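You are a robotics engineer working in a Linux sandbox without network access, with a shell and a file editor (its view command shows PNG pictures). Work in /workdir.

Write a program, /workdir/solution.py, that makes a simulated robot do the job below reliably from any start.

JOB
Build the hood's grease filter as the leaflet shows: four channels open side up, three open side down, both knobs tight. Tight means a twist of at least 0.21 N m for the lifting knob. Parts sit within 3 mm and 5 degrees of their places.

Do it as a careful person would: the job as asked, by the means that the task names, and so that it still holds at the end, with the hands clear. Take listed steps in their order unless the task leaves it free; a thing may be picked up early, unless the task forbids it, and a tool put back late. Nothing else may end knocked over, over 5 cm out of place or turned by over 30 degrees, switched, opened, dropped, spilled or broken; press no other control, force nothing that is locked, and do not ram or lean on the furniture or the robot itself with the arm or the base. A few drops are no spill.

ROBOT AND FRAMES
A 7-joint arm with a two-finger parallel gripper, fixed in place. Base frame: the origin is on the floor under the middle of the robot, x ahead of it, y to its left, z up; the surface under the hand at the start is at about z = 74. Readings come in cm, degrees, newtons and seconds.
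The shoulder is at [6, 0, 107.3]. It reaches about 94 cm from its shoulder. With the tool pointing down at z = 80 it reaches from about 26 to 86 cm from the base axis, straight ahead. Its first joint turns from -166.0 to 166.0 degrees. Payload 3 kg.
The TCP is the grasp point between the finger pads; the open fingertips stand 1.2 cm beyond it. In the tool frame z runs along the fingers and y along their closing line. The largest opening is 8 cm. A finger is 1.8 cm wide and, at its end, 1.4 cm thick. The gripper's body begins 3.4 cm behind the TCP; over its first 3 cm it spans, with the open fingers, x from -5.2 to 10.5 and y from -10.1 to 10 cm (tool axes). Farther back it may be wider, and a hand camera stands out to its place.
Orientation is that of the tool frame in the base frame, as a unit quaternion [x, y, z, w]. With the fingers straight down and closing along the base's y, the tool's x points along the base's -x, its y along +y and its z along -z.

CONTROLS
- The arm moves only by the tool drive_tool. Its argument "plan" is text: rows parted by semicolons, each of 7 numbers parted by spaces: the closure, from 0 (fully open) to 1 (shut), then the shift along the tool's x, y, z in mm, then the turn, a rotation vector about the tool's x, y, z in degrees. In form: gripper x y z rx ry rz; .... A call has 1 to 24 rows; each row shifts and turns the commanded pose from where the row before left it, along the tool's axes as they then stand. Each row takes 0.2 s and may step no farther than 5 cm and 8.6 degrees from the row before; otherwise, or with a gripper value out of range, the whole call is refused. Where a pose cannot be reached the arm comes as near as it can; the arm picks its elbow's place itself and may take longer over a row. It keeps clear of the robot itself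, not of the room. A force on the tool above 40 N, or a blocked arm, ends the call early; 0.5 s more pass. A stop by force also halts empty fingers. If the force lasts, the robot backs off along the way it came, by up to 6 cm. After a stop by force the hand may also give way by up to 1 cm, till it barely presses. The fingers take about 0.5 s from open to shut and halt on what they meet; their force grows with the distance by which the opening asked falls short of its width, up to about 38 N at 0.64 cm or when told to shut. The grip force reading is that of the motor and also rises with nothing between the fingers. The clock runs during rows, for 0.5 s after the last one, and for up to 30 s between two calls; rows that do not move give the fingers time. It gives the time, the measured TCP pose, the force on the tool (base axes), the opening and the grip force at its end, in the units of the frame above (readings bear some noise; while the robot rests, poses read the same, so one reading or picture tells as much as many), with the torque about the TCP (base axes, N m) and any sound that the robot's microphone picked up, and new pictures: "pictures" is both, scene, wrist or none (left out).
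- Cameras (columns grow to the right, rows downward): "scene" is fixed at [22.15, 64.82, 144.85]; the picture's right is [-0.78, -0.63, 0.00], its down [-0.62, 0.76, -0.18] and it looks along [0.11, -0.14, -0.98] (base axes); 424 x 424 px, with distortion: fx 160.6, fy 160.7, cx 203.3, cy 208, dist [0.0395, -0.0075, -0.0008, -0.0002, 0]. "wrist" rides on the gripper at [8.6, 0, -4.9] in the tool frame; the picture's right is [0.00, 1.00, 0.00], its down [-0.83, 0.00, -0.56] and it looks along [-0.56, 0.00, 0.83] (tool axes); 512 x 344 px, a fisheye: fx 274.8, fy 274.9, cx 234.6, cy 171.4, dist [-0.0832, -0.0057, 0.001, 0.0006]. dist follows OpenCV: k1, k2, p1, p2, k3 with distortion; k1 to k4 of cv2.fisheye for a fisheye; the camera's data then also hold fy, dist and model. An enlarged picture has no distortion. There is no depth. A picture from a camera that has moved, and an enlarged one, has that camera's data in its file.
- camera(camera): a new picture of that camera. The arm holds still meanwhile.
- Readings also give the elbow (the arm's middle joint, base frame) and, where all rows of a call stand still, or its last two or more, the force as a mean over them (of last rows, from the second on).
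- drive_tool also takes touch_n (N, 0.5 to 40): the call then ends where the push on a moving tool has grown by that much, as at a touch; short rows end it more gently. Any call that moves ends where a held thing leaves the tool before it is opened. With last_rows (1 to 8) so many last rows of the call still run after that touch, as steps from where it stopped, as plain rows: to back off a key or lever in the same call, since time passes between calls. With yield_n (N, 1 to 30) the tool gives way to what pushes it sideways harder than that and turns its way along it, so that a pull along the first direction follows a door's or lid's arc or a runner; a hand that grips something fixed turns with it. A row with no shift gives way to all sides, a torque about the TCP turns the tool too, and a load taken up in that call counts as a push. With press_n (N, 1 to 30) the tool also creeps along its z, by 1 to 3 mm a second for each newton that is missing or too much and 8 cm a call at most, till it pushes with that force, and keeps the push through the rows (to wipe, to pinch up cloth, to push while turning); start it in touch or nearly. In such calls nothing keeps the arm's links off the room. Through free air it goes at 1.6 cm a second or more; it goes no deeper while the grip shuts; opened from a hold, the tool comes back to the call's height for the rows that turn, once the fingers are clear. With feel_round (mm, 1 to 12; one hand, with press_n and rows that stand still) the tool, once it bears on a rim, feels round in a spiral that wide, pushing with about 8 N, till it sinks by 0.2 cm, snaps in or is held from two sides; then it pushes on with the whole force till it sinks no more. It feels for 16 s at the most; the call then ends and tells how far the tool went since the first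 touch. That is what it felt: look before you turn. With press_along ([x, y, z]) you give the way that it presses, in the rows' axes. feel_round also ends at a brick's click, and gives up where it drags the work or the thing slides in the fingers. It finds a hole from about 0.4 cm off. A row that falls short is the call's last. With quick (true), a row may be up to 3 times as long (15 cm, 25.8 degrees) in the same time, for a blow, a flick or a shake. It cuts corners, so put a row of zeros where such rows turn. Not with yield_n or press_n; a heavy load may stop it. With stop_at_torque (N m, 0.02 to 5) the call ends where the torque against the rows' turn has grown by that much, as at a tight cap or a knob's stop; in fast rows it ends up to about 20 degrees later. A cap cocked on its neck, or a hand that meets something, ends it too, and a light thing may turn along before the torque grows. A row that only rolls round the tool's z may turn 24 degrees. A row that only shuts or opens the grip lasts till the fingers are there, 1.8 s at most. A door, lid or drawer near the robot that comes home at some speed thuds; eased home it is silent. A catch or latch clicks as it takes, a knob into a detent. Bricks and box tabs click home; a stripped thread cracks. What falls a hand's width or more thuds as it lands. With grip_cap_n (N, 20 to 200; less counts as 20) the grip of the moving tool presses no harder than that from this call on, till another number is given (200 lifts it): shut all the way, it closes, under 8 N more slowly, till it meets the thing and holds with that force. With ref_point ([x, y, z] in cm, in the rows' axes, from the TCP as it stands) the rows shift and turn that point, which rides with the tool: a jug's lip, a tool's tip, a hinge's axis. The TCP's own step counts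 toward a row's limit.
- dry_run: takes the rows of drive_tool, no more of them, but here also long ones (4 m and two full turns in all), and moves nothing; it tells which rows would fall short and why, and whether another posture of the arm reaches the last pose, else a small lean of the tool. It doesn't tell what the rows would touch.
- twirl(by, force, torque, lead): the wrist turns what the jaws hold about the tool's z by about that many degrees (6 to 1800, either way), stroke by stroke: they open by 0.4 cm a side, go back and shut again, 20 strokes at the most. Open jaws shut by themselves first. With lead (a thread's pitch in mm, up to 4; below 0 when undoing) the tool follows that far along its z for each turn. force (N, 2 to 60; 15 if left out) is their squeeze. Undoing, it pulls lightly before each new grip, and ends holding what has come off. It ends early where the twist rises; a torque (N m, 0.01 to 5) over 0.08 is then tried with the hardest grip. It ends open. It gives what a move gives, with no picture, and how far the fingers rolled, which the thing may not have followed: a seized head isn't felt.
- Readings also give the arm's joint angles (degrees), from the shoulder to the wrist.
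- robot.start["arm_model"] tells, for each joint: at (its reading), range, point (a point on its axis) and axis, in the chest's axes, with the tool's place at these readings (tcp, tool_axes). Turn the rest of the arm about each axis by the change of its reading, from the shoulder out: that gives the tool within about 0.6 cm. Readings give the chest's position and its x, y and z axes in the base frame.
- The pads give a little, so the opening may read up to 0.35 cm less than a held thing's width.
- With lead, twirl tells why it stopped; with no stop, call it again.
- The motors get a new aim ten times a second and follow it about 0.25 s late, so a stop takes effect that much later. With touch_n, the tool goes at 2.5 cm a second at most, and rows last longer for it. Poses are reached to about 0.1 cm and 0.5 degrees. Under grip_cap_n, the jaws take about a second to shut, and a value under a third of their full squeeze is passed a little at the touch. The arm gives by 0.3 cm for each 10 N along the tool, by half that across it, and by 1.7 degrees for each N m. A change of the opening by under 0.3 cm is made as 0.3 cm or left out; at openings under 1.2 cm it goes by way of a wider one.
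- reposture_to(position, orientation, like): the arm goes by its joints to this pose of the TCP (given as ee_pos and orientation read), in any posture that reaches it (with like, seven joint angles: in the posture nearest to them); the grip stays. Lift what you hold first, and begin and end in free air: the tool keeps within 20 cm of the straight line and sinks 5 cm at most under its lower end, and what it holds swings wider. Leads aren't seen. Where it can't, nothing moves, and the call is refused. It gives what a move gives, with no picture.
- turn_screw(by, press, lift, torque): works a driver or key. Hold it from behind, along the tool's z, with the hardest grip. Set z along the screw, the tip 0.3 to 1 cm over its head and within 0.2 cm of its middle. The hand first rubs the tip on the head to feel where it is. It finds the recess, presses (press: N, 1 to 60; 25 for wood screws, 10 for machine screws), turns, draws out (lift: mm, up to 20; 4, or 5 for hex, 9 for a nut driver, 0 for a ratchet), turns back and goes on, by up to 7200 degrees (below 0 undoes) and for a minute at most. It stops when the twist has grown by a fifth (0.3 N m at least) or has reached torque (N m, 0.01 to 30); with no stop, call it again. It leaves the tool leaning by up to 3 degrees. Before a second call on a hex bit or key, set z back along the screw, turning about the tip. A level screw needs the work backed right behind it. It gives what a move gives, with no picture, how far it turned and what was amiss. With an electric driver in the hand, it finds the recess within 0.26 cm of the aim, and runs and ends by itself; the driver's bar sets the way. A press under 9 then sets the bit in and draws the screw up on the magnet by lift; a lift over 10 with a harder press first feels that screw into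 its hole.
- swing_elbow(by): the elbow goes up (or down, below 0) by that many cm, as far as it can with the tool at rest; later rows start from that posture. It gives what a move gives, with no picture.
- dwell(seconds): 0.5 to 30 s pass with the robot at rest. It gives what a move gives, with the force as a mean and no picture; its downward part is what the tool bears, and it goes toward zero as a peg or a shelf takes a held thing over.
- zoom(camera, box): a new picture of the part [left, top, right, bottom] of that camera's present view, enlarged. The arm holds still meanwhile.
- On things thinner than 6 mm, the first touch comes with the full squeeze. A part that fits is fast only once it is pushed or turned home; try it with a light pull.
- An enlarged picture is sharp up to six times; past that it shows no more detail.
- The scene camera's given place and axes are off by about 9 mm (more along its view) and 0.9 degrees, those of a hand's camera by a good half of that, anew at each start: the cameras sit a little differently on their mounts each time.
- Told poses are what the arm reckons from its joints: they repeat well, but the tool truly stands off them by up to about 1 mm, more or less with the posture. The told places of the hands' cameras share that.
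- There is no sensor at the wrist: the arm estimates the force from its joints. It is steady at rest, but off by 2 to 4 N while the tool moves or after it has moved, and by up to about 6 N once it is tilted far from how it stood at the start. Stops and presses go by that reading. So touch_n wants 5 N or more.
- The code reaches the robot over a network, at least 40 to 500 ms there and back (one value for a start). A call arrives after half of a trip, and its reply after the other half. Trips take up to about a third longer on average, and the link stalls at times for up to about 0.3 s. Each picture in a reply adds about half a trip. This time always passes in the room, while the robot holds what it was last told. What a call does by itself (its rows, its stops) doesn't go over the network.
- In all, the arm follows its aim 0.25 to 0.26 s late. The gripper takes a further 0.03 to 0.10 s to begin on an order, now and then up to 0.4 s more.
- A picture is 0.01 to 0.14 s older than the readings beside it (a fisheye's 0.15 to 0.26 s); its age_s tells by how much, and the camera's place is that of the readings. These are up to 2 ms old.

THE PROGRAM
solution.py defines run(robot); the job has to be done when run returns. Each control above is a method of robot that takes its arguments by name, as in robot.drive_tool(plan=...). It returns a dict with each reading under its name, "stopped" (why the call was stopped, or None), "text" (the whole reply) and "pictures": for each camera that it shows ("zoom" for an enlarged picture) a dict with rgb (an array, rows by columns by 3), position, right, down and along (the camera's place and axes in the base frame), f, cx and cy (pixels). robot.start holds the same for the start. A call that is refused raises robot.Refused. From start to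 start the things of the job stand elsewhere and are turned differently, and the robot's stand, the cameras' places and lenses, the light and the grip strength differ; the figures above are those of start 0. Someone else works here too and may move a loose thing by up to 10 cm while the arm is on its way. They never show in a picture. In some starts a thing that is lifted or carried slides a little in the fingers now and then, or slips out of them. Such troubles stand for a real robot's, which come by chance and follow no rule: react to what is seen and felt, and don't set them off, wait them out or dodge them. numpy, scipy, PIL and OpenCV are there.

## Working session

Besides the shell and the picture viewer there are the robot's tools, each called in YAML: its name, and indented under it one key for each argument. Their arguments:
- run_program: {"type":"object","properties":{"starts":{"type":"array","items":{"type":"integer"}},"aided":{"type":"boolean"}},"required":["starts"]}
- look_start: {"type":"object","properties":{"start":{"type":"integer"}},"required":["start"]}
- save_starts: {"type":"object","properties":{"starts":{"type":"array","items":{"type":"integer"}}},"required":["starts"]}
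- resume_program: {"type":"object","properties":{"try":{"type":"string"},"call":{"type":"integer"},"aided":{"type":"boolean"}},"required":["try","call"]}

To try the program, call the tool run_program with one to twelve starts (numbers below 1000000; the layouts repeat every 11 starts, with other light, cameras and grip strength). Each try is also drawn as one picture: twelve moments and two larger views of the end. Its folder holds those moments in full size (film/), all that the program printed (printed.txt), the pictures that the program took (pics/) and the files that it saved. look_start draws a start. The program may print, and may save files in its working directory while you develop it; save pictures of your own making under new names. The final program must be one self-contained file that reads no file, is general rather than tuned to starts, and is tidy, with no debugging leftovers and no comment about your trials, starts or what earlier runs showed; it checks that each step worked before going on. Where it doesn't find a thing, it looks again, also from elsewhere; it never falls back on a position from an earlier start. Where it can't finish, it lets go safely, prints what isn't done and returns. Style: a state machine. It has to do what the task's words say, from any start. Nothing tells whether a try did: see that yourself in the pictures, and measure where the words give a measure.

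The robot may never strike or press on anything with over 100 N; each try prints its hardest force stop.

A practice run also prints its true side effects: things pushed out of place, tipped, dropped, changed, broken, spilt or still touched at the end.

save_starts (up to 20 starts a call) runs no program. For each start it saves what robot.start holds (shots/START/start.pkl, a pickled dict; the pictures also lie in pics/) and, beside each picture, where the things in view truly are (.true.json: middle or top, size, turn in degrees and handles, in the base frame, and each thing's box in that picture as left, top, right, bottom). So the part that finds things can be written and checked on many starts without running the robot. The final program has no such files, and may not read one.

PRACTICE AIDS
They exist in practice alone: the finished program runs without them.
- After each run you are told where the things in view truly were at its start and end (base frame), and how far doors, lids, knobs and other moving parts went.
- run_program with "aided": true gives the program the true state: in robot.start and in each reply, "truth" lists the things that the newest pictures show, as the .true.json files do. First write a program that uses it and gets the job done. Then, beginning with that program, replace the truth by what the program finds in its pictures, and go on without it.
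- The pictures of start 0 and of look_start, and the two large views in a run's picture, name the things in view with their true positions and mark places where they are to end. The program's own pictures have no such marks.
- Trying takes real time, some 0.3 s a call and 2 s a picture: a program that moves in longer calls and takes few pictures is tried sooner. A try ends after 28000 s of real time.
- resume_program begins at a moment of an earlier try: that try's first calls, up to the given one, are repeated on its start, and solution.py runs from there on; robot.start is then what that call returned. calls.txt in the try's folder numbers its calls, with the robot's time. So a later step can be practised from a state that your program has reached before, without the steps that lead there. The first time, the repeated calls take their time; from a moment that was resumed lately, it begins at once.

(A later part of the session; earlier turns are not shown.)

```bash
cd /workdir; cat src/e_planning.py
```

```text
# ---------------------------------------------------------------- where the arm can go

FLIP = nudge([0, 0, 0, 180, 0, 0])
SHOULDER = np.array([6.0, 0.0, 107.3])
UPPER_ARM, FOREARM, WRIST_OFFSET, HAND_LENGTH = 32.66, 39.28, 8.8, 20.7
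PALM = [box(-2.1, 2.1, -9.8, 9.8, -6, -3.4), box(-2.1, 2.1, -10.4, 10.4, -6, -4.0), box(-5.5, 0, -1.8, 1.8, -6, -4.4),
        box(-3.5, 3.5, -10.6, 10.6, -12, -5.1), box(3.5, 10.9, -2.6, 2.6, -10, -4.8), box(-7, 7, -7, 7, -28, -7)]
CRUISE = TABLE + 10.0
STROKE = 130


def upright(x, y, z, yaw):
    return level(x, y, z, yaw) @ FLIP


def cruising(tool):
    """The pose, brought up to the height at which the hand travels."""
    return raised(tool, max(0, CRUISE - tool[2, 3]))


def azimuth(place):
    return heading(place[:2] - SHOULDER[:2])


def radius(place):
    return np.linalg.norm(place[:2] - SHOULDER[:2])


def stance(tool):
    """x, y, z, the wrist's twist from the arm's plane (45 to 405 degrees), and the lean about the tool's x and y."""
    axis = np.cross(-UP, tool[:3, 2])
    lean = axis * np.degrees(np.arccos(np.clip(-tool[2, 2], -1, 1))) / (np.linalg.norm(axis) + 1e-12)
    straight = turned(-lean) @ tool[:3, :3]
    twist = (heading(straight[:, 0]) - azimuth(tool[:3, 3]) - 45) % 360 + 45
    return np.r_[tool[:3, 3], twist, (lean @ straight)[:2]]


def tool_at(numbers):
    return upright(*numbers[:3], numbers[3] + azimuth(numbers[:2])) @ nudge([0, 0, 0, *numbers[4:], 0])


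def lookout(degrees, distance=36):
    """A pose high up and near the robot, at that azimuth."""
    return tool_at(np.r_[SHOULDER[:2] + distance * direction(np.clip(degrees, -95, 95))[:2], TABLE + 29, 180, 0, 0])


def wrist_of(tool):
    """The top of the hand and the wrist's centre, with the elbow up."""
    top = moved(tool, [0, 0, -HAND_LENGTH])
    inward = SHOULDER - top - tool[:3, 2] * ((SHOULDER - top) @ tool[:3, 2])
    return top, top + WRIST_OFFSET * inward / np.linalg.norm(inward)


def spare_reach(tool):
    """By how much (cm) the pose lies within the arm's reach and its wrist's turn."""
    twist = stance(tool)[3]
    return min(UPPER_ARM + FOREARM - 0.7 - np.linalg.norm(wrist_of(tool)[1] - SHOULDER),
               radius(tool[:3, 3]) - 28, (twist - 82) / 5, (368 - twist) / 5)


class Room:
    """The things that the hand, what it holds and the forearm have to clear from above."""

    def __init__(self, things):
        self.points = np.vstack([np.empty((0, 3))] + [moved(thing.pose, thing.shape.tops) for thing in things])
        self.berths = np.array([thing.shape.berth for thing in things for _ in thing.shape.tops])
        self.tall = self.points[self.points[:, 2] > TABLE + 9]

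    def clearance(self, tool, gap, held=None):
        """Least room (cm, 3 at most) beyond the things' berths. held is a thing posed in the tool's frame."""
        boxes = np.array(finger_boxes(gap) + PALM)
        lowest = moved(tool, [0, 0, 0])[2] + np.minimum(*(boxes * tool[2, :3]).swapaxes(0, 1)).sum(axis=1).min()
        if lowest < TABLE + 0.1:
            return lowest - TABLE - 0.1
        near = (self.points[:, 2] > lowest - 5) & (np.abs(self.points - tool[:3, 3])[:, :2].max(axis=1) < 28)
        points, berths = moved(inverse(tool), self.points[near]), self.berths[near]
        boxes[:, 0, 2] = -30
        room = (box_distance(points, boxes) - berths).min(initial=3)
        if held:
            room = min(room, self.gap_to(Thing(held.shape, tool @ held.pose)))
        top, wrist = wrist_of(tool)
        way = SHOULDER + 30 * UP - wrist
        links = np.array([(top + wrist) / 2, wrist, *(wrist + way * k / np.linalg.norm(way) for k in (6, 12, 18))])
        return (np.linalg.norm(self.tall[:, None] - links, axis=2) - 10).min(initial=room)

    def gap_to(self, part):
        """Least room beside and under a part."""
        x, y, _ = part.shape.size / 2
        points = moved(inverse(part.pose), self.points)
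        return (box_distance(points, box(-x, x, -y, y, 0, 30)[None]) - self.berths).min()

    def ease(self, tool, gap):
        """Least of the spare reach and the clearance."""
        reach = spare_reach(tool)
        return min(reach, self.clearance(tool, gap)) if reach > 0 else reach

    def route(self, start, goal, gap, held=None):
        """Tool poses from start to goal, round the leaflet if need be; None if there is no clear way."""
        ends = stance(start), stance(goal)
        need = min(1.5, *(self.clearance(tool, gap, held) - 0.15 for tool in (start, goal)))
        for pulls in sorted(itertools.product((0, 7, 14, 24, 36), repeat=2), key=sum):
            for veer in (0, 40, -40) if any(pulls) else (0,):
                vias = [end - np.r_[pull * direction(azimuth(end) + s * veer), 0, 0, 0]
                        for end, pull, s in zip(ends, pulls, (1, -1))]
                for via in vias:
                    via[2] = max(via[2], min(CRUISE, max(ends[0][2], ends[1][2])))
                poses = [tool_at(numbers) for numbers in waypoints([ends[0], *vias, ends[1]])]
                if all(wrist_reaches(tool) and self.clearance(tool, gap, held) >= need for tool in poses):
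                    return poses
        return None


def wrist_reaches(tool):
    return np.linalg.norm(wrist_of(tool)[1] - SHOULDER) < UPPER_ARM + FOREARM - 0.4


def waypoints(stances):
    """Stances a short step apart along the given ones, kept away from the robot's base."""
    nearest_allowed = min(33, radius(stances[0]), radius(stances[-1]))
    for first, second in itertools.pairwise(stances):
        change = second - first
        count = max(np.linalg.norm(change[:3]) / 3.5, np.abs(change[3:]).max() / 7)
        for share in span(0, 1, 1 / max(count, 1e-9))[1:] if count > 1e-6 else ():
            numbers = first + share * change
            numbers[:3] += max(0, nearest_allowed - radius(numbers)) * direction(azimuth(numbers))
            yield numbers


# ---------------------------------------------------------------- how each part is taken and where it goes

@dataclass(frozen=True)
class Handling:
    """How the fingers deal with a part."""
    width: float  # what the opening reads while they hold it
    gap: float  # the opening with which they come and go
    height: float  # of the TCP over the part's underside
    across: tuple  # places of the TCP across the part
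    mark: float  # the feature along the part that the camera has to see; 0 for none
    entry: float  # height over the table from which it is let into its seat
    sights: tuple  # shifts of the tool (x, y) from over the seat, where the camera sees the frame beside the part
    spots: tuple  # places (along, height) on which a fingertip can press to draw it over the table


HANDLING = {
    TROUGH: Handling(0.18, 1.25, 1.6, (-1.94, 1.94), 9.55, 4.7, ((5, 0),), ((0, 0.12), (-6, 0.12), (6, 0.12))),
    CAP: Handling(3.96, 4.8, 1.6, (0,), 9.55, 4.7, ((5, 0),), ((0, 1.6), (-6, 1.6), (6, 1.6))),
    COMB: Handling(1.3, 2.3, 1.4, (0,), 0, 4.7, ((9, 2), (9, -2)),
                   ((0, 0.5), (-6, 0.5), (6, 0.5), (-11, 1.62), (11, 1.62))),
    TOPPLED: Handling(1.52, 2.6, 1.4, (0.56,), 0, 4.7, (), ((0, 1.4), (-6, 1.4), (6, 1.4))),
    RAIL: Handling(3.57, 4.4, 1.35, (0,), 9.6, 7.0, ((5, 4.5), (5, -4.5)), ((0, 0.9), (-5, 0.9), (5, 0.9))),
    KNOB: Handling(2.89, 3.9, 1.7, (0,), 0, 7.0, ((0, 3), (0, -3)), ((0, 1.8),))}

STEPS = [[Thing(TROUGH, level(x, 0, 0.3, 90)) for x in (-9, 9, -3, 3)],
         [Thing(COMB, level(0, y, 1.9, 0)) for y in (-6, 6)],
         [Thing(CAP, level(x, 0, 2.4, 90)) for x in (0, -6, 6)],
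         [Thing(RAIL, level(0, y, 4.1, yaw)) for y, yaw in ((-10.1, 180), (10.1, 0))],
         [Thing(KNOB, level(0, y, 5.0, 0)) for y in (-10.8, 10.8)]]


def kind_of(part):
    return COMB if part.shape is TOPPLED else part.shape


def alike(shape):
    """The turns about its upright that leave the part as it is."""
    return {RAIL: (0,), KNOB: range(0, 360, 30)}.get(shape, (0, 180))


def offset(part, seat):
    """How far the ends of a part lie from where they would in the seat with that pose."""
    ends = np.outer([-0.5, 0.5], [part.shape.size[0] * (part.shape is not KNOB), 0, 0])
    return min(np.linalg.norm(moved(part.pose, ends) - moved(seat @ level(0, 0, 0, turn), ends), axis=1).max()
               for turn in alike(part.shape))


def grips(shape, eye):
    """The tool's poses in a part's frame, best first: near its middle, with its mark under the camera."""
    how = HANDLING[shape]
    places = how.mark - eye.mount[0, 3] + np.array([1.0, 0.4, 1.6]) if how.mark else [-3.0 * (shape is COMB)]
    return [level(0, 0, 0, yaw) @ upright(along, across, how.height, 0)
            for along in places for across in how.across for yaw in ((0, 180) if shape is RAIL else (0,))]


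def presses(part, room):
    """The best poses of the shut fingers on the part; they lean for more reach, or to keep off a neighbour."""
    corners = np.array(list(itertools.product((-0.9, 0.9), (-1.45, 1.45), [1.2])))
    own, options = Room([part]), []
    leans = [(0, 0), *itertools.product((8, 16, 24, 32, 40, 48), (0, 50, -50))]
    spots, twists = HANDLING[part.shape].spots, range(90, 361, 15)
    for (lean, side), (along, height), twist in itertools.product(leans, spots, twists):
        spot = moved(part.pose, [along, 0, height])
        tool = nudge([0, 0, 0, *lean * direction(azimuth(spot) - 90 + side)]) @ upright(0, 0, 0, twist + azimuth(spot))
        tips = moved(tool, corners)
        tool[:3, 3] = spot - tips[tips[:, 2] < tips[:, 2].min() + 0.1].mean(axis=0)
        if (spare_reach(cruising(tool)) > 0 and spare_reach(tool) > 0.5 and own.clearance(raised(tool, 0.3), 0) > 0
                and (ease := room.ease(tool, 0)) > 0.2):
            options.append(((lean + abs(along)) / 10 + (abs(side) + abs(twist - 200)) / 200 - min(ease, 2), tool))
    return [tool for _, tool in sorted(options, key=lambda option: option[0])[:20]]


def tippings(part, room):
    """Poses of the shut fingers on a comb that lies on its side, leaning so as to bear on the rim of its underside."""
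    tools = [part.pose @ nudge([along, -0.25, height, 18, 0, 0]) @ upright(0, 0, 1.2, yaw)
             for along, height in HANDLING[TOPPLED].spots for yaw in range(0, 360, 90)]
    return [tool for tool in tools if spare_reach(cruising(tool)) > 0 and room.ease(tool, 0) > 0.2]


def rescue_grips(shape):
    """(cost, grip, roll, opening) for many grips on a part. The tool comes rolled by that much from square."""
    how = HANDLING[shape]
    holds = [(across, how.width, how.gap) for across in how.across] + [(0, 3.96, 4.8)] * (shape is TROUGH)
    places = {KNOB: (0,), COMB: (-3, 3), TOPPLED: (-3, 3)}.get(shape, (0, -2.5, 2.5, -5, 5))
    yaws, angles = alike(KNOB if shape is KNOB else CAP), (0, 12, -12, 24, -24)
    for (across, width, gap), along, yaw, lift, roll, pitch in itertools.product(holds, places, yaws, (0, 0.35),
                                                                                 angles, angles):
        sines = np.abs(np.sin(np.radians([roll, pitch])))
        tips = how.height - 1.2 + lift + 0.9 * sines[1]
        if tips + width / 2 * sines[0] < shape.size[2] - 0.35:
            grip = upright(along, across, tips, yaw) @ nudge([0, 0, 0, 0, pitch, 0]) @ level(0, 0, -1.2, 0)
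            cost = abs(along) / 5 + 2 * lift + abs(roll) / 15 + abs(pitch) / 25
            yield cost, grip, roll, gap + 0.2 + 2.4 * sines[0]


def backed_off(tool):
    """The pose from which the tool comes in along its own axis."""
    return tool @ level(0, 0, -max(4, (tool[2, 3] - CRUISE) / tool[2, 2]), 0)


def best_rescue(part, room, tried):
    """The grip, the tool's pose and the opening for taking a part however it lies, away from the places tried."""
    options = []
    for cost, grip, roll, gap in rescue_grips(part.shape):
        tool = part.pose @ grip @ level(0, 0, 1.2, 0) @ nudge([0, 0, 0, roll, 0, 0]) @ level(0, 0, -1.2, 0)
        _, _, _, twist, *lean = stance(tool)
        if np.hypot(*lean) < 35 and spare_reach(backed_off(tool)) > 0 and (ease := room.ease(tool, gap)) > -0.3:
            cost += np.hypot(*lean) / 40 + abs(twist - 220) / 200 - 5 * min(ease, 0.4)
            cost += sum(np.linalg.norm(tool[:3, 3] - place) < 1.5 for place in tried)
            options.append((cost, grip, tool, gap))
    return min(options, key=lambda option: option[0])[1:] if options else None


@dataclass
class Plan:
    """A part, turned by spin, the grip on it, and its seat, turned by turn; no seat if it is only put down."""
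    part: Thing
    spin: float
    grip: np.ndarray
    seat: Thing = None
    turn: float = 0
    tight: bool = False  # whether a knob has reached its twist

    @property
    def origin(self):
        return Thing(self.part.shape, self.part.pose @ level(0, 0, 0, self.spin))


class Bench:
    """What is known of the things on the table, and the plans that follow from it."""

    def __init__(self, eye):
        self.eye, self.frame, self.leaflet = eye, None, None
        self.outline = np.empty((0, 2))  # of the part of the table that is known to be there
        self.loose = []  # parts on the table
        self.filled = []  # seats
        self.blanks = []  # places at which a close look found nothing

    def fill(self, seat):
        self.filled.append(seat)
        self.frame = Thing(assembled(self.filled), self.frame.pose)

    def things(self, but=None):
        return [thing for thing in (self.frame, self.leaflet, *self.loose) if thing and thing is not but]

    def trust(self, part):
        """The part's margin, less something for each time that a close look found nothing at its place."""
        return part.margin - 0.15 * sum(np.linalg.norm(part.place - blank) < 2.5 for blank in self.blanks)

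    def wanted(self, shape):
        """The surest loose parts of that shape, as many as there are empty seats for them."""
        count = sum(seat.shape is shape and seat not in self.filled for step in STEPS for seat in step)
        parts = [part for part in self.loose if kind_of(part) is shape and self.trust(part) > 0]
        return sorted(parts, key=self.trust, reverse=True)[:count]

    def open_seats(self):
        """The empty seats of the leaflet's first unfinished step."""
        return next((seats for step in STEPS if (seats := [seat for seat in step if seat not in self.filled])), [])

    def widen(self):
        """Notes that the table reaches at least as far as the things that stand on it."""
        parts = [part for shape in HANDLING for part in self.wanted(shape)]
        points = [moved(thing.pose, thing.shape.cloud)[:, :2] for thing in (self.frame, self.leaflet, *parts)]
        self.outline = cv2.convexHull(np.vstack([self.outline, *points]).astype(np.float32))[:, 0]

    def on_table(self, part):
        ends = moved(part.pose, np.outer([-0.3, 0.3], [part.shape.size[0], 0, 0]))
        return all(cv2.pointPolygonTest(self.outline, tuple(end[:2]), True) > -1 for end in ends)

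    def seatings(self):
        """For each grip on the part that is due: (cost, grip, seat, turn) of its best way into a seat, if any."""
        seats, room, options = self.open_seats(), Room([Thing(FRAME, self.frame.pose), self.leaflet]), []
        for grip in grips(seats[0].shape, self.eye):
            ways = []
            for (rank, seat), turn in itertools.product(enumerate(seats), alike(seats[0].shape)):
                tool = self.frame.pose @ seat.pose @ level(0, 0, 0, turn) @ grip
                if (ease := room.ease(tool, HANDLING[seat.shape].gap)) > 0:
                    ways.append((rank + abs(stance(tool)[3] - 220) / 200 - min(ease, 0.5), grip, seat, turn))
            options += [min(ways, key=lambda way: way[0])] if ways else []
        return options

    def plans(self, part, room, seatings, least=0.0):
        """(cost, plan) for each way of taking the part as it lies with at least that much room to spare."""
        for (rank, (cost, grip, seat, turn)), spin in itertools.product(enumerate(seatings), alike(part.shape)):
            tool = part.pose @ level(0, 0, 0, spin) @ grip
            if (ease := room.ease(tool, HANDLING[part.shape].gap)) > least:
                cost += rank / 50 + abs(stance(tool)[3] - 220) / 200 - 4 * min(ease, 0.6)
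                yield cost, Plan(part, spin, grip, seat, turn)

    def due_parts(self):
        return self.wanted(self.open_seats()[0].shape)

    def best_plan(self):
        """The best way to seat one of the parts that are due, else to lift one so as to lay it down better."""
        shape = self.open_seats()[0].shape
        parts = [part for part in self.due_parts() if part.shape is shape]
        for seatings in (self.seatings(), [(0, grip, None, 0) for grip in grips(shape, self.eye)]):
            options = [option for part in parts for option in self.plans(part, Room(self.things(part)), seatings)]
            if options:
                return min(options, key=lambda option: option[0])[1]
        return None

    def slides(self, part, room):
        """The free ways of the part over the table, shortest first, each as a list of shifts."""
        least = min(0.2, room.gap_to(part) - 0.05)
        ways, seen = [[(0, 0)]], {(0, 0)}
        for way in ways:
            for dx, dy in ((1, 0), (0, 1), (-1, 0), (0, -1), (1, 1), (-1, 1), (-1, -1), (1, -1)):
                cell = (way[-1][0] + dx, way[-1][1] + dy)
                if cell not in seen and len(way) < 14:
                    seen.add(cell)
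                    shifts = [level(1.7 * x, 1.7 * y, 0, 0) for x, y in way[1:] + [cell]]
                    after = Thing(part.shape, shifts[-1] @ part.pose)
                    if self.on_table(after) and room.gap_to(after) > least:
                        ways.append(way + [cell])
                        yield shifts

    def best_draw(self, part):
        """A pose in which to press on the part and the shifts that bring it to where it can be taken, or None.

        A comb that lies on its side is only drawn a little towards its underside, which tips it upright.
        """
        room = Room(self.things(part))
        if part.shape is TOPPLED and (tools := tippings(part, room)):
            return tools[0], [pose_of(-way * part.pose[:3, 1]) for way in span(0.1, 1.4, 0.1)]
        tools, seatings = presses(part, room), self.seatings()
        for obstacles in (room, Room([self.frame, self.leaflet])) if tools else ():
            for shifts in self.slides(part, obstacles):
                if any(self.plans(Thing(part.shape, shifts[-1] @ part.pose), obstacles, seatings, 0.9)):
                    for tool in tools:
                        if all(obstacles.ease(shift @ tool, 0) > 0.1 for shift in shifts[::-1]):
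                            return tool, shifts
        return None

    def stroke_start(self, place):
        """The pose of the tool, at that place, from which the wrist has most room for a stroke."""
        room = Room([self.leaflet, *self.loose])
        handiest = 290 if radius(place) > 36 else 220  # close in, the elbow has to stay in the arm's plane

        def worth(start):
            tools = [tool_at(np.r_[place, twist, 0, 0]) for twist in span(start - STROKE, start, 13)]
            return min(1.0, *(room.ease(tool, 4.5) for tool in tools)) - abs(start - handiest) / 500

        return tool_at(np.r_[place, max(range(220, 361, 10), key=worth), 0, 0])

    def parking(self, held, gap, near):
        """The nearest free place on the table for the held part from which it can be taken well, or None."""
        room, seatings = Room(self.things()), self.seatings()
        grid = itertools.product(*(span(low, high, 3) for low, high in zip(self.outline.min(0), self.outline.max(0))))
        for x, y in sorted(grid, key=lambda place: np.linalg.norm(place - near[:2])):
            for yaw in range(0, 360, 30):
                part = Thing(held.shape, level(x, y, TABLE, yaw))
                if not self.on_table(part) or np.abs(moved(inverse(self.frame.pose), part.place)[:2]).max() < 13:
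                    continue
                tool = part.pose @ inverse(held.pose)
                tool = raised(tool, max(0.3, TABLE + 1.5 - tool[2, 3]))  # the fingertips may reach the table first
                if (room.gap_to(part) > 1.5 and room.ease(tool, gap) > 0.8
                        and any(self.plans(part, room, seatings, 0.8))):
                    return part
        return None
```

```bash
cd /workdir; cat src/g_job.py; ls src dev; cat build.sh
```

```text
# ---------------------------------------------------------------- the job

State = enum.Enum('State', 'FIND_FRAME CALIBRATE SURVEY CHOOSE DRAW_OUT PICK CARRY INSERT TIGHTEN VERIFY SEARCH '
                           'RESCUE REGRIP PUT_DOWN FINISH END')
PATIENCE = 12
CALIBRATION_STANCES = ((180, 19, 4.5, 9), (180, 19, 4.5, -9), (135, 11, 1, 0), (90, 19, 4.5, 0), (225, 11, 1, 0),
                       (270, 19, 4.5, 9), (270, 19, 4.5, -9), (315, 11, 1, 0), (360, 19, 4.5, 0))
SEARCH_STANCES = ((90, 19, 4.5, 0), (180, 19, 4.5, 9), (180, 19, 4.5, -9), (270, 19, 4.5, 9), (270, 19, 4.5, -9),
                  (360, 19, 4.5, 0))


class Job:
    """The state machine. Each state is the method of that name, and returns the state that comes next."""

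    def __init__(self, robot):
        self.arm = Arm(robot)
        self.bench = Bench(self.arm.eye)
        self.views = []  # of the last sweep
        self.plan = None
        self.held = None  # the part in the fingers, posed in the tool's frame
        self.stray = None  # a part that fell or sits askew, where it was last known to be
        self.tried = []  # the places at which the fingers have gone for it
        self.setbacks = 0  # since a part was last seated
        self.attempts = 0  # to seat the part since it was picked up
        self.searches = 0  # in vain, for the part that is due

    def run(self, state=State.FIND_FRAME):
        while state is not State.END:
            log('==', state.name, len(self.bench.filled)) #D
            try:
                state = getattr(self, state.name.lower())()
            except self.arm.robot.Refused as refusal:
                print(f'A move was refused: {refusal}')
                log('REFUSED', refusal) #D
                self.arm.aim, self.setbacks = self.arm.tool, self.setbacks + 4
                restart = State.SURVEY if len(self.bench.outline) else State.FIND_FRAME
                state = State.END if state is State.FINISH else restart
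            if self.setbacks > PATIENCE and state is not State.END:
                state = State.FINISH

    def setback(self, what, state):
        """Lifts the hand clear after something went wrong; returns the state to go on with."""
        pass #D
        print(what) #F
        log('SETBACK', what) #D
        self.setbacks += 1
        self.rise(look=False)
        return state

    # ------------------------------------------------------------ moves and looks that the states share

    def cross(self, goal, opening=None, look=False):
        """Goes over the things to the pose; returns False if there is no way, or the move was stopped."""
        arm = self.arm
        poses = Room(self.bench.things()).route(arm.aim, goal, max(arm.gap, opening or 0), self.held)
        if poses is None: log('NO ROUTE', stance(goal)) #D
        return poses is not None and arm.follow(poses, opening, look=look)

    def untwist(self, towards):
        """Straightens the arm high over the table, facing that pose; returns whether it could."""
        pose = lookout(azimuth(towards[:3, 3]))
        log('untwist', self.arm.reply['joint angles']) #D
        return self.cross(pose) and self.arm.tool[2, 3] > TABLE + 22 and self.arm.untwist(pose)

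    def travel(self, goal, opening=None, look=True):
        """Crosses to the pose, straightening the arm on the way if need be; returns whether it got there."""
        if self.arm.twisted() and not self.held:
            self.untwist(goal)
        if not self.cross(goal, opening, look):
            return False
        return not self.arm.cramped(goal) or (self.untwist(goal) and self.cross(goal, opening, look)
                                              and not self.arm.cramped(goal))

    def rise(self, look=True):
        if self.arm.aim[2, 3] < CRUISE - 0.1:
            self.arm.go(raised(self.arm.aim, 1.5), step=0.25, rest=0)
            self.arm.go(cruising(self.arm.aim), look=look)

    def look(self):
        """A view of the room, without what the held part covers."""
        view = self.arm.look()
        if self.held:
            view.hide(self.in_hand())
        return view

    def sweep(self, azimuths, distance=36):
        """Views from high up, along an arc round the robot."""
        opening = None if self.held else 8.0
        views = [self.look() for degrees in azimuths if self.travel(lookout(degrees, distance), opening)]
        return views or [self.look()]

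    def circle(self, place, stances):
        """Views of a place on the table from those of the stances (twist, height, shift x, y) that have room."""
        room = Room(self.bench.things())
        poses = [tool_at(np.r_[place[:2], TABLE + height, twist, 0, 0]) @ level(x, y, 0, 0)
                 for twist, height, x, y in stances]
        return [self.look() for pose in poses if room.ease(pose, 8.0) > 0 and self.travel(pose, 8.0)]

    def holding(self):
        return self.arm.gap > 0.1

    def holding_square(self):
        return abs(self.arm.gap - HANDLING[self.held.shape].width) < 0.12

    def release_gap(self):
        return max(1.25, self.arm.gap + 0.85)

    def in_hand(self):
        return Thing(self.held.shape, self.arm.tool @ self.held.pose)

    def measure_held(self):
        view = self.arm.look()
        part = in_fingers(self.in_hand(), view)
        log('held', (inverse(self.plan.grip), inverse(view.tool) @ part.pose), support(part, [view])) #D
        self.held = Thing(part.shape, inverse(view.tool) @ part.pose)

    def astray(self, part, what):
        """A setback after which that part has to be searched for."""
        self.stray, self.held = part, None
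        return self.setback(what, State.SEARCH)

    def lost(self):
        log('LOST', self.arm.tool, inverse(self.bench.frame.pose) @ self.arm.tool, self.arm.reply['stopped']) #D
        return self.astray(self.in_hand(), f'The {self.held.shape.name} slipped out of the fingers.')

    def let_go(self):
        self.held = None
        self.arm.grip(self.release_gap())

    def seated(self):
        self.bench.fill(self.plan.seat)
        self.setbacks, self.searches, self.stray, self.tried = 0, 0, None, []
        return State.CHOOSE

    def look_again(self, part):
        """Updates a loose part from the present view; returns it, or None if it isn't there."""
        bench, along = self.bench, max(2.5, part.shape.size[0] / 2)
        seen = identify(part, [self.look()], bench.things(part), along, 1.5, 9, loyalty=0.1)
        log('again', seen.shape.name, (part.pose, seen.pose), seen.margin) #D
        bench.loose.remove(part)
        if seen.margin <= min(0, 0.58 - seen.shape.least):
            bench.blanks.append(part.place)
            return None
        seen.margin = max(seen.margin, 0.02)
        bench.loose.append(seen)
        return seen

    def seat_pose(self):
        """Where the part of the plan is to go."""
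        return self.bench.frame.pose @ self.plan.seat.pose @ level(0, 0, 0, self.plan.turn)

    # ------------------------------------------------------------ the states

    def find_frame(self):
        """Looks round for the frame, and for the leaflet that stands behind it."""
        bench, start, self.views = self.bench, tool_pose(self.arm.robot.start)[:3, 3], []
        for offsets in ((-25, 0, 25), (50, 75, -50, -75)):
            self.views += self.sweep(azimuth(start) + np.array(offsets) + 5 * self.setbacks)
            bench.frame = find_frame(self.views, Thing(FRAME, pose_of(start)))
            bench.leaflet = bench.frame and find_leaflet(self.views, bench.frame)
            if bench.leaflet:
                return State.CALIBRATE
        return self.setback('The frame or the leaflet is not in sight.', State.FIND_FRAME)

    def calibrate(self):
        """Looks at the frame from all sides, to learn how the camera sits on the hand."""
        eye, bench = self.arm.eye, self.bench
        views = self.circle(bench.frame.place, CALIBRATION_STANCES)
        frame = calibrate(bench.frame, views + nearest(self.views, bench.frame.place, 3))
        log('calibrated', frame and frame.pose, len(views), (eye.told, eye.mount), frame and [support(frame, [v]) for v in views]) #D
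        if not frame:
            eye.mount = eye.told
            return self.setback('The views of the frame disagree.', State.FIND_FRAME)
        bench.frame = frame
        return State.SURVEY

    def survey(self):
        """Looks over the table for the frame, the leaflet and the loose parts; from elsewhere after a vain search."""
        bench = self.bench
        distance, shift, width = ((36, 0, 50), (46, 8, 60), (34, -8, 75))[self.searches % 3]
        self.views = self.sweep(azimuth(bench.frame.place) + shift + span(-width, width, 25), distance)
        if support(bench.frame, nearest(self.views, bench.frame.place, 2) or [self.look()]) < 0.45:
            log('FRAME MOVED', support(bench.frame, nearest(self.views, bench.frame.place, 2))) #D
            frame = find_frame(self.views, bench.frame)
            if not frame:
                self.searches += 1
                return self.setback('The frame is not in sight.', State.SURVEY)
            bench.frame = refine(frame, nearest(self.views, frame.place, 3))
        if self.held:
            return State.CARRY if self.plan.seat and self.attempts < 3 else State.PUT_DOWN
        bench.leaflet = find_leaflet(self.views, bench.frame) or bench.leaflet
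        bench.loose = find_parts(self.views, [bench.frame, bench.leaflet])
        log('parts', support(bench.frame, nearest(self.views, bench.frame.place, 2)), *[f'{p.shape.name[-5:]}{p.place[:2].round(1)}{p.margin:.2f}' for p in bench.loose]) #D
        bench.widen()
        return State.CHOOSE

    def choose(self):
        """Picks the next part in the leaflet's order, and the way to take it."""
        bench = self.bench
        if not bench.open_seats():
            return State.FINISH
        if self.stray and len(bench.due_parts()) < len(bench.open_seats()):
            return State.SEARCH
        if not bench.due_parts():
            self.searches, bench.blanks = self.searches + 1, []
            return self.setback(f'No {bench.open_seats()[0].shape.name} is in sight.', State.SURVEY)
        self.plan, self.attempts = bench.best_plan(), 0
        return State.PICK if self.plan else State.DRAW_OUT

    def draw_out(self):
        """Presses a fingertip on a part that can't be taken where it lies, and draws it to where it can."""
        arm, bench = self.arm, self.bench
        for part in bench.due_parts():
            if draw := bench.best_draw(part):
                break
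        else:
            self.searches += 1
            return self.setback('No part that is due can be reached.', State.SURVEY)
        tool, shifts = draw
        log('draw', part.shape.name, stance(tool), len(shifts), shifts[-1][:3, 3]) #D
        if not self.travel(cruising(tool), 0.0):
            return self.setback(f'The way to the {part.shape.name} is blocked.', State.SURVEY)
        seen = self.look_again(part)
        if not seen:
            return self.setback(f'The {part.shape.name} is not where it was.', State.SURVEY)
        if seen.shape is not part.shape or abs(turn_of(inverse(part.pose) @ seen.pose)[2]) > 20:
            return self.setback(f'The {part.shape.name} lies otherwise than it seemed.', State.CHOOSE)
        tool = level(*(seen.place - part.place), 0) @ tool
        if not arm.lower(arm.aim[2, 3] - tool[2, 3] - 2, step=0.4):
            arm.settle(raised(tool, 2), 0.15)
            arm.lower(2.6, step=0.25)
        log('pressed', arm.tool[2, 3] - tool[2, 3], arm.reply['wrist_force']) #D
        if abs(arm.tool[2, 3] - tool[2, 3]) > 0.5:
            return self.setback(f'The fingertip did not come down on the {part.shape.name}.', State.SURVEY)
        start = arm.tool
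        arm.follow([shift @ arm.aim for shift in shifts], step=0.6, press_n=7, press_along=list(-UP @ arm.tool[:3, :3]))
        log('drawn', arm.tool[2, 3] - tool[2, 3], arm.reply['wrist_force'], arm.reply['stopped']) #D
        arm.aim, seen.pose = arm.tool, level(*(arm.tool - start)[:2, 3], 0, 0) @ seen.pose
        self.setbacks += 0.5
        self.rise()
        if seen.shape is TOPPLED:
            bench.loose.remove(seen)
            self.stray = Thing(COMB, seen.pose)
            return State.SEARCH
        if not self.look_again(seen):
            return self.setback(f'The {part.shape.name} did not follow the finger.', State.SURVEY)
        return State.CHOOSE

    def pick(self):
        """Comes down on the part, looking at it from two heights, and takes it."""
        arm, bench, plan = self.arm, self.bench, self.plan
        part, shape, gap = plan.part, plan.part.shape, HANDLING[plan.part.shape].gap
        spin = level(0, 0, 0, plan.spin)
        if not self.travel(cruising(part.pose @ spin @ plan.grip), gap):
            return self.setback(f'The way to the {shape.name} is blocked.', State.SURVEY)
        for height in (3.5, 0):
            before, part = part, self.look_again(part)
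            if not part:
                return self.setback(f'The {shape.name} is not where it was.', State.SURVEY)
            tool = part.pose @ spin @ plan.grip
            if (part.shape is not shape or abs(turn_of(inverse(plan.part.pose) @ part.pose)[2]) > 20
                    or np.linalg.norm(part.place - before.place) > 1 + height
                    or Room(bench.things(part)).ease(tool, gap) < -0.1):
                return self.setback(f'The {shape.name} lies otherwise than it seemed.', State.CHOOSE)
            arm.settle(raised(tool, arm.aim[2, 3] - tool[2, 3]), 0.15 if height else 0.06)
            touched = arm.lower(arm.aim[2, 3] - tool[2, 3] - height, step=0.4 if height else 0.25, look=height > 0)
            if touched and arm.tool[2, 3] > tool[2, 3] + 0.25:
                bench.loose.remove(part)
                return self.astray(part, f'The fingers met something over the {shape.name}.')
        bench.loose.remove(part)
        plan.part, self.held = part, Thing(shape, inverse(arm.tool) @ part.pose @ spin)
        arm.grip(0.0)
        log('gripped', arm.gap, arm.reply['grasp_force'], (inverse(self.plan.grip), self.held.pose)) #D
        if not self.holding_square():
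            arm.grip(gap)
            return self.astray(part, f'The fingers missed the {shape.name}.')
        self.rise()
        if not self.holding():
            return self.lost()
        self.measure_held()
        return State.CARRY if plan.seat else State.PUT_DOWN

    def carry(self):
        """Brings the part over its seat, and there looks at it and at the frame together."""
        bench, how, views = self.bench, HANDLING[self.held.shape], []
        tool = cruising(self.seat_pose() @ self.plan.grip)
        if spare_reach(self.seat_pose() @ self.plan.grip) < -0.2 or self.attempts >= 3 or not self.holding_square():
            return State.PUT_DOWN
        for shifts in (how.sights, [(0, 0)]):
            for x, y in () if views else shifts:
                arrived = self.travel(tool @ level(x, y, 0, 0))
                if not self.holding():
                    return self.lost()
                if arrived:
                    self.measure_held()
                    views.append(self.look())
        self.attempts += 1
        if not views:
            return self.setback('The way to the frame is blocked.', State.SURVEY)
        frame = refine(followed(bench.frame, views), views, loose=(0.3, 0.3, 0, 0, 0, 1))
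        log('frame', (bench.frame.pose, frame.pose), [support(frame, [view]) for view in views]) #D
        if support(frame, views) < 0.45:
            return self.setback('The frame is not where it was.', State.SURVEY)
        bench.frame = frame
        return State.INSERT

    def insert(self):
        """Lets the part down into its seat, feeling for it if the part comes to rest on a rim."""
        arm, shape, seat = self.arm, self.held.shape, self.seat_pose()
        tool, depth = seat @ inverse(self.held.pose), HANDLING[shape].entry - self.plan.seat.place[2]
        low, high = np.sort([tool[2, 3], (seat @ self.plan.grip)[2, 3]])
        if shape is KNOB:  # it only has to be well onto its stud
            low, high = low + 0.5, tool[2, 3] + 0.85
        arm.go(cruising(tool), rest=0)
        if self.holding() and not arm.lower(CRUISE - tool[2, 3] - depth, step=0.4):
            arm.settle(raised(tool, depth), 0.045, shape.size[0])
            if self.holding():
                arm.lower(depth + 0.9, step=0.2)
        log('inserted', shape.name, self.plan.seat.place, arm.tool[2, 3] - low, high - low, (tool, arm.tool), arm.reply['wrist_force']) #D
        rim = 0.55 if self.attempts == 1 else 0.3  # a part that is nearly in is first lifted and set in anew
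        for least, spiral in ((0.3, {}), (rim, {'feel_round': 3}), (rim, {'feel_round': 3})):
            if self.holding() and least < arm.tool[2, 3] - high < depth + 0.3:
                arm.press(**spiral)
                log('FELT' if spiral else 'PRESSED', arm.tool[2, 3] - high, (tool, arm.tool)) #D
        if not self.holding():
            return self.lost()
        if not low - 0.5 < arm.tool[2, 3] < high + 0.3:
            self.arm.look() #D
            return self.setback(f'The {shape.name} did not go in.', State.CARRY)
        if shape is KNOB:
            return State.TIGHTEN
        self.let_go()
        return State.VERIFY

    def tighten(self):
        """Screws the knob down, one stroke of the wrist at a time, until the twist is reached twice running."""
        arm, self.held, stops, squeeze = self.arm, None, 0, 15
        start = self.bench.stroke_start(np.r_[arm.tool[:2, 3], (self.seat_pose() @ self.plan.grip)[2, 3]])
        for _ in range(30):
            stop = arm.twirl(np.clip(stance(arm.aim)[3] - 90, 10, STROKE), squeeze)
            stops, squeeze = (stops + 1, 35) if 'torque' in stop else (0, squeeze)
            if stops == 2:
                self.plan.tight = True
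                return State.VERIFY
            if (stop and not stops) or arm.gap < HANDLING[KNOB].gap - 0.3:
                break
            if np.linalg.norm(drift := (arm.tool - start)[:2, 3]) > 0.35:  # the stroke has pulled the frame along
                log('pull back', drift) #D
                arm.grip(0.0)
                arm.go(level(*-drift, 0, 0) @ arm.aim, step=0.2)
                arm.grip(4.5)
            if not (arm.roll(stance(arm.aim)[3] - stance(start)[3]) and arm.go(start, step=0.3, rest=1, touch_n=10)):
                break
        arm.grip(HANDLING[KNOB].gap)
        return self.astray(Thing(KNOB, self.seat_pose()), 'The knob does not get tight.')

    def verify(self):
        """Looks from two sides whether the part that was let go sits in its seat."""
        shape = self.plan.seat.shape
        self.rise()
        over, views = self.arm.aim, [self.look()]
        if any(self.cross(over @ level(3, y, -3, 0), look=True) for y in (6, -6)):
            views.append(self.look())
        old = self.bench.frame #D
        frame = self.bench.frame = followed(self.bench.frame, views, [Thing(shape, self.seat_pose())])
        if old is not frame: log('PUSHED', (old.pose, frame.pose)) #D
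        target = Thing(shape, self.seat_pose())
        play = (0.1, 0.1, 0.3, 0, 0, 0) if shape is KNOB else (0.2, 0.3, 0.3, 3, 2, 2)
        part = refine(target, views, [frame], play, (0.4, 0.2, 0.1))
        log('verify', len(views), (target.pose, part.pose), offset(part, target.pose), support(part, views, [frame])) #D
        if offset(part, target.pose) > 0.5 or support(part, views, [frame]) < 0.4:
            return self.astray(target, f'The {shape.name} does not seem to sit in its seat.')
        return self.seated()

    def search(self):
        """Looks from all sides for the stray part, and tells whether it is in its seat, on the table or askew."""
        bench, seat = self.bench, self.plan and self.plan.seat
        views = self.circle(self.stray.place + 2 * self.searches * direction(135 * self.searches), SEARCH_STANCES)
        old = bench.frame #D
        if views and np.linalg.norm(bench.frame.place - self.stray.place) < 20:
            bench.frame = followed(bench.frame, views)
        if old is not bench.frame: log('PUSHED', (old.pose, bench.frame.pose)) #D
        for other in bench.loose if views else ():
            if np.linalg.norm(other.place - self.stray.place) < 25:
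                other.pose = refine(other, views, [bench.frame], (0.5, 0.5, 0, 0, 0, 2)).pose
        part = views and find_stray(self.stray, views, bench.things())
        if not part:
            self.searches += 1
            return self.setback(f'The {self.stray.shape.name} is not in sight.', State.SURVEY)
        log('found', part.shape.name, part.pose, inverse(bench.frame.pose) @ part.pose, part.margin, len(views)) #D
        self.stray = part
        if seat and part.shape is seat.shape is KNOB:
            if np.linalg.norm(part.place - self.seat_pose()[:3, 3] - 0.3 * UP) < 1.1:
                return self.seated() if self.plan.tight else State.REGRIP
        elif seat and part.shape is seat.shape and offset(part, self.seat_pose()) < 0.45:
            return self.seated()
        if not lies_flat(part) or overlap(part, bench.frame) > 0.5:
            return State.RESCUE
        bench.loose.append(Thing(part.shape, level(*part.place[:2], TABLE, heading(part.pose[:, 0])), 0.2))
        self.stray = None
        return State.CHOOSE

    def rescue(self):
        """Takes the stray part from where it has come to rest, and lifts it clear."""
        arm, part = self.arm, self.stray
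        way = best_rescue(part, Room(self.bench.things()), self.tried)
        if not way:
            self.searches += 1
            return self.setback(f'The fingers have no room at the {part.shape.name}.', State.SURVEY)
        grip, tool, gap = way
        log('rescue', stance(tool), grip, gap, Room(self.bench.things()).ease(tool, gap)) #D
        self.tried.append(tool[:3, 3])
        if not self.travel(backed_off(tool), gap, look=False):
            return self.setback(f'The way to the {part.shape.name} is blocked.', State.SEARCH)
        arm.settle(backed_off(tool), 0.08)
        arm.go(tool, step=0.25, touch_n=7)
        log('reached', (tool, arm.tool), arm.reply['wrist_force']) #D
        if np.linalg.norm(arm.miss(tool)[0]) < 0.5:
            arm.grip(0.0)
        log('rescue grip', arm.gap, arm.reply['wrist_force']) #D
        if arm.opening or not self.holding():
            arm.grip(gap)
            arm.go(backed_off(tool), step=0.5)
            return self.setback(f'The fingers missed the {part.shape.name}.', State.SEARCH)
        self.held, self.stray, self.plan = Thing(part.shape, inverse(grip)), None, Plan(part, 0, grip)
        if arm.go(raised(arm.aim, 1.5), step=0.25, rest=0) and arm.go(raised(arm.aim, 6), step=1, rest=0):
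            lifted = self.in_hand()
            arm.go(cruising(level(*lifted.place, heading(lifted.pose[:, 0])) @ grip), look=True)
        return State.PUT_DOWN if self.holding() else self.lost()

    def regrip(self):
        """Comes down again on a knob that stands on its stud."""
        arm, tool = self.arm, self.bench.stroke_start(self.stray.place + HANDLING[KNOB].height * UP)
        if not self.travel(cruising(tool), HANDLING[KNOB].gap, look=False):
            return self.setback('The way to the knob is blocked.', State.SEARCH)
        arm.settle(cruising(tool), 0.06)
        if arm.lower(CRUISE - tool[2, 3], step=0.25) and arm.tool[2, 3] > tool[2, 3] + 0.5:
            return self.setback('The fingers met something over the knob.', State.SEARCH)
        return State.TIGHTEN

    def put_down(self):
        """Lays the held part on a free place of the table, from which it can be taken afresh."""
        arm, bench = self.arm, self.bench
        part = bench.parking(self.held, self.release_gap(), arm.tool[:3, 3]) or self.plan.origin
        tool = part.pose @ inverse(self.held.pose)
        log('park', part.pose) #D
        touched = (self.travel(cruising(tool), look=False)
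                   and (arm.lower(arm.aim[2, 3] - tool[2, 3] - 2) or arm.lower(3.6, step=0.2)))
        log('parked', (tool, arm.tool), arm.gap) #D
        if not self.holding():
            return self.lost()
        bench.loose.append(Thing(part.shape, part.pose, 0.1))
        if not touched or arm.tool[2, 3] - tool[2, 3] > 1.2:
            return self.setback(f'The {part.shape.name} did not come down on the table.', State.PUT_DOWN)
        self.let_go()
        self.rise(look=False)
        self.setbacks += 0.5
        return State.CHOOSE

    def finish(self):
        """Lays down what is still held, takes the hand clear, and tells what isn't done."""
        arm, bench = self.arm, self.bench
        for _ in range(3):
            if self.held:
                self.put_down()
        if self.held:  # back to where it came from
            self.travel(cruising(self.plan.origin.pose @ self.plan.grip), look=False)
            if arm.lower(arm.aim[2, 3] - TABLE, step=0.25):
                self.let_go()
        self.rise(look=False)
        if bench.frame:
            self.travel(tool_at(np.r_[bench.frame.place + 19 * UP, 180, 0, 0]) @ level(6, 0, 0, 0), 8.0)
        missing = [seat.shape.name for step in STEPS for seat in step if seat not in bench.filled]
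        print('Not fitted: ' + ', '.join(missing) if missing else 'The filter is built and both knobs are tight.')
        return State.END


def run(robot):
    robot = Recorder(robot) #D
    try: #D
        Job(robot).run() #D
    finally: #D
        robot.save() #D
    return #D
    Job(robot).run()
dev:
base.py
cam.py
drops.py
drops2.py
ed.py
ex1.py
ex2.py
ex3.py
ex4.py
ex5.py
ex5b.py
ex6.py
geo.py
lib.py
mk.py
rec.py
replay.py
t1.py
t10.py
t11.py
t12.py
t2.py
t3.py
t4.py
t5.py
t6.py
t7.py
t8.py
t9.py

src:
a_geometry.py
b_shapes.py
c_vision.py
d_finding.py
e_planning.py
f_arm.py
g_job.py
#!/bin/bash
# ./build.sh dev|final
cd /workdir
if [ "$1" = final ]; then cat src/[a-x]_*.py | grep -v "#D$" | sed "s/ #F$//" > solution.py; else cat src/[a-x]_*.py dev/rec.py | grep -v "#F$" > solution.py; fi
python3 -m pyflakes solution.py 2>/dev/null; python3 -c "import solution" && wc -l solution.py
```

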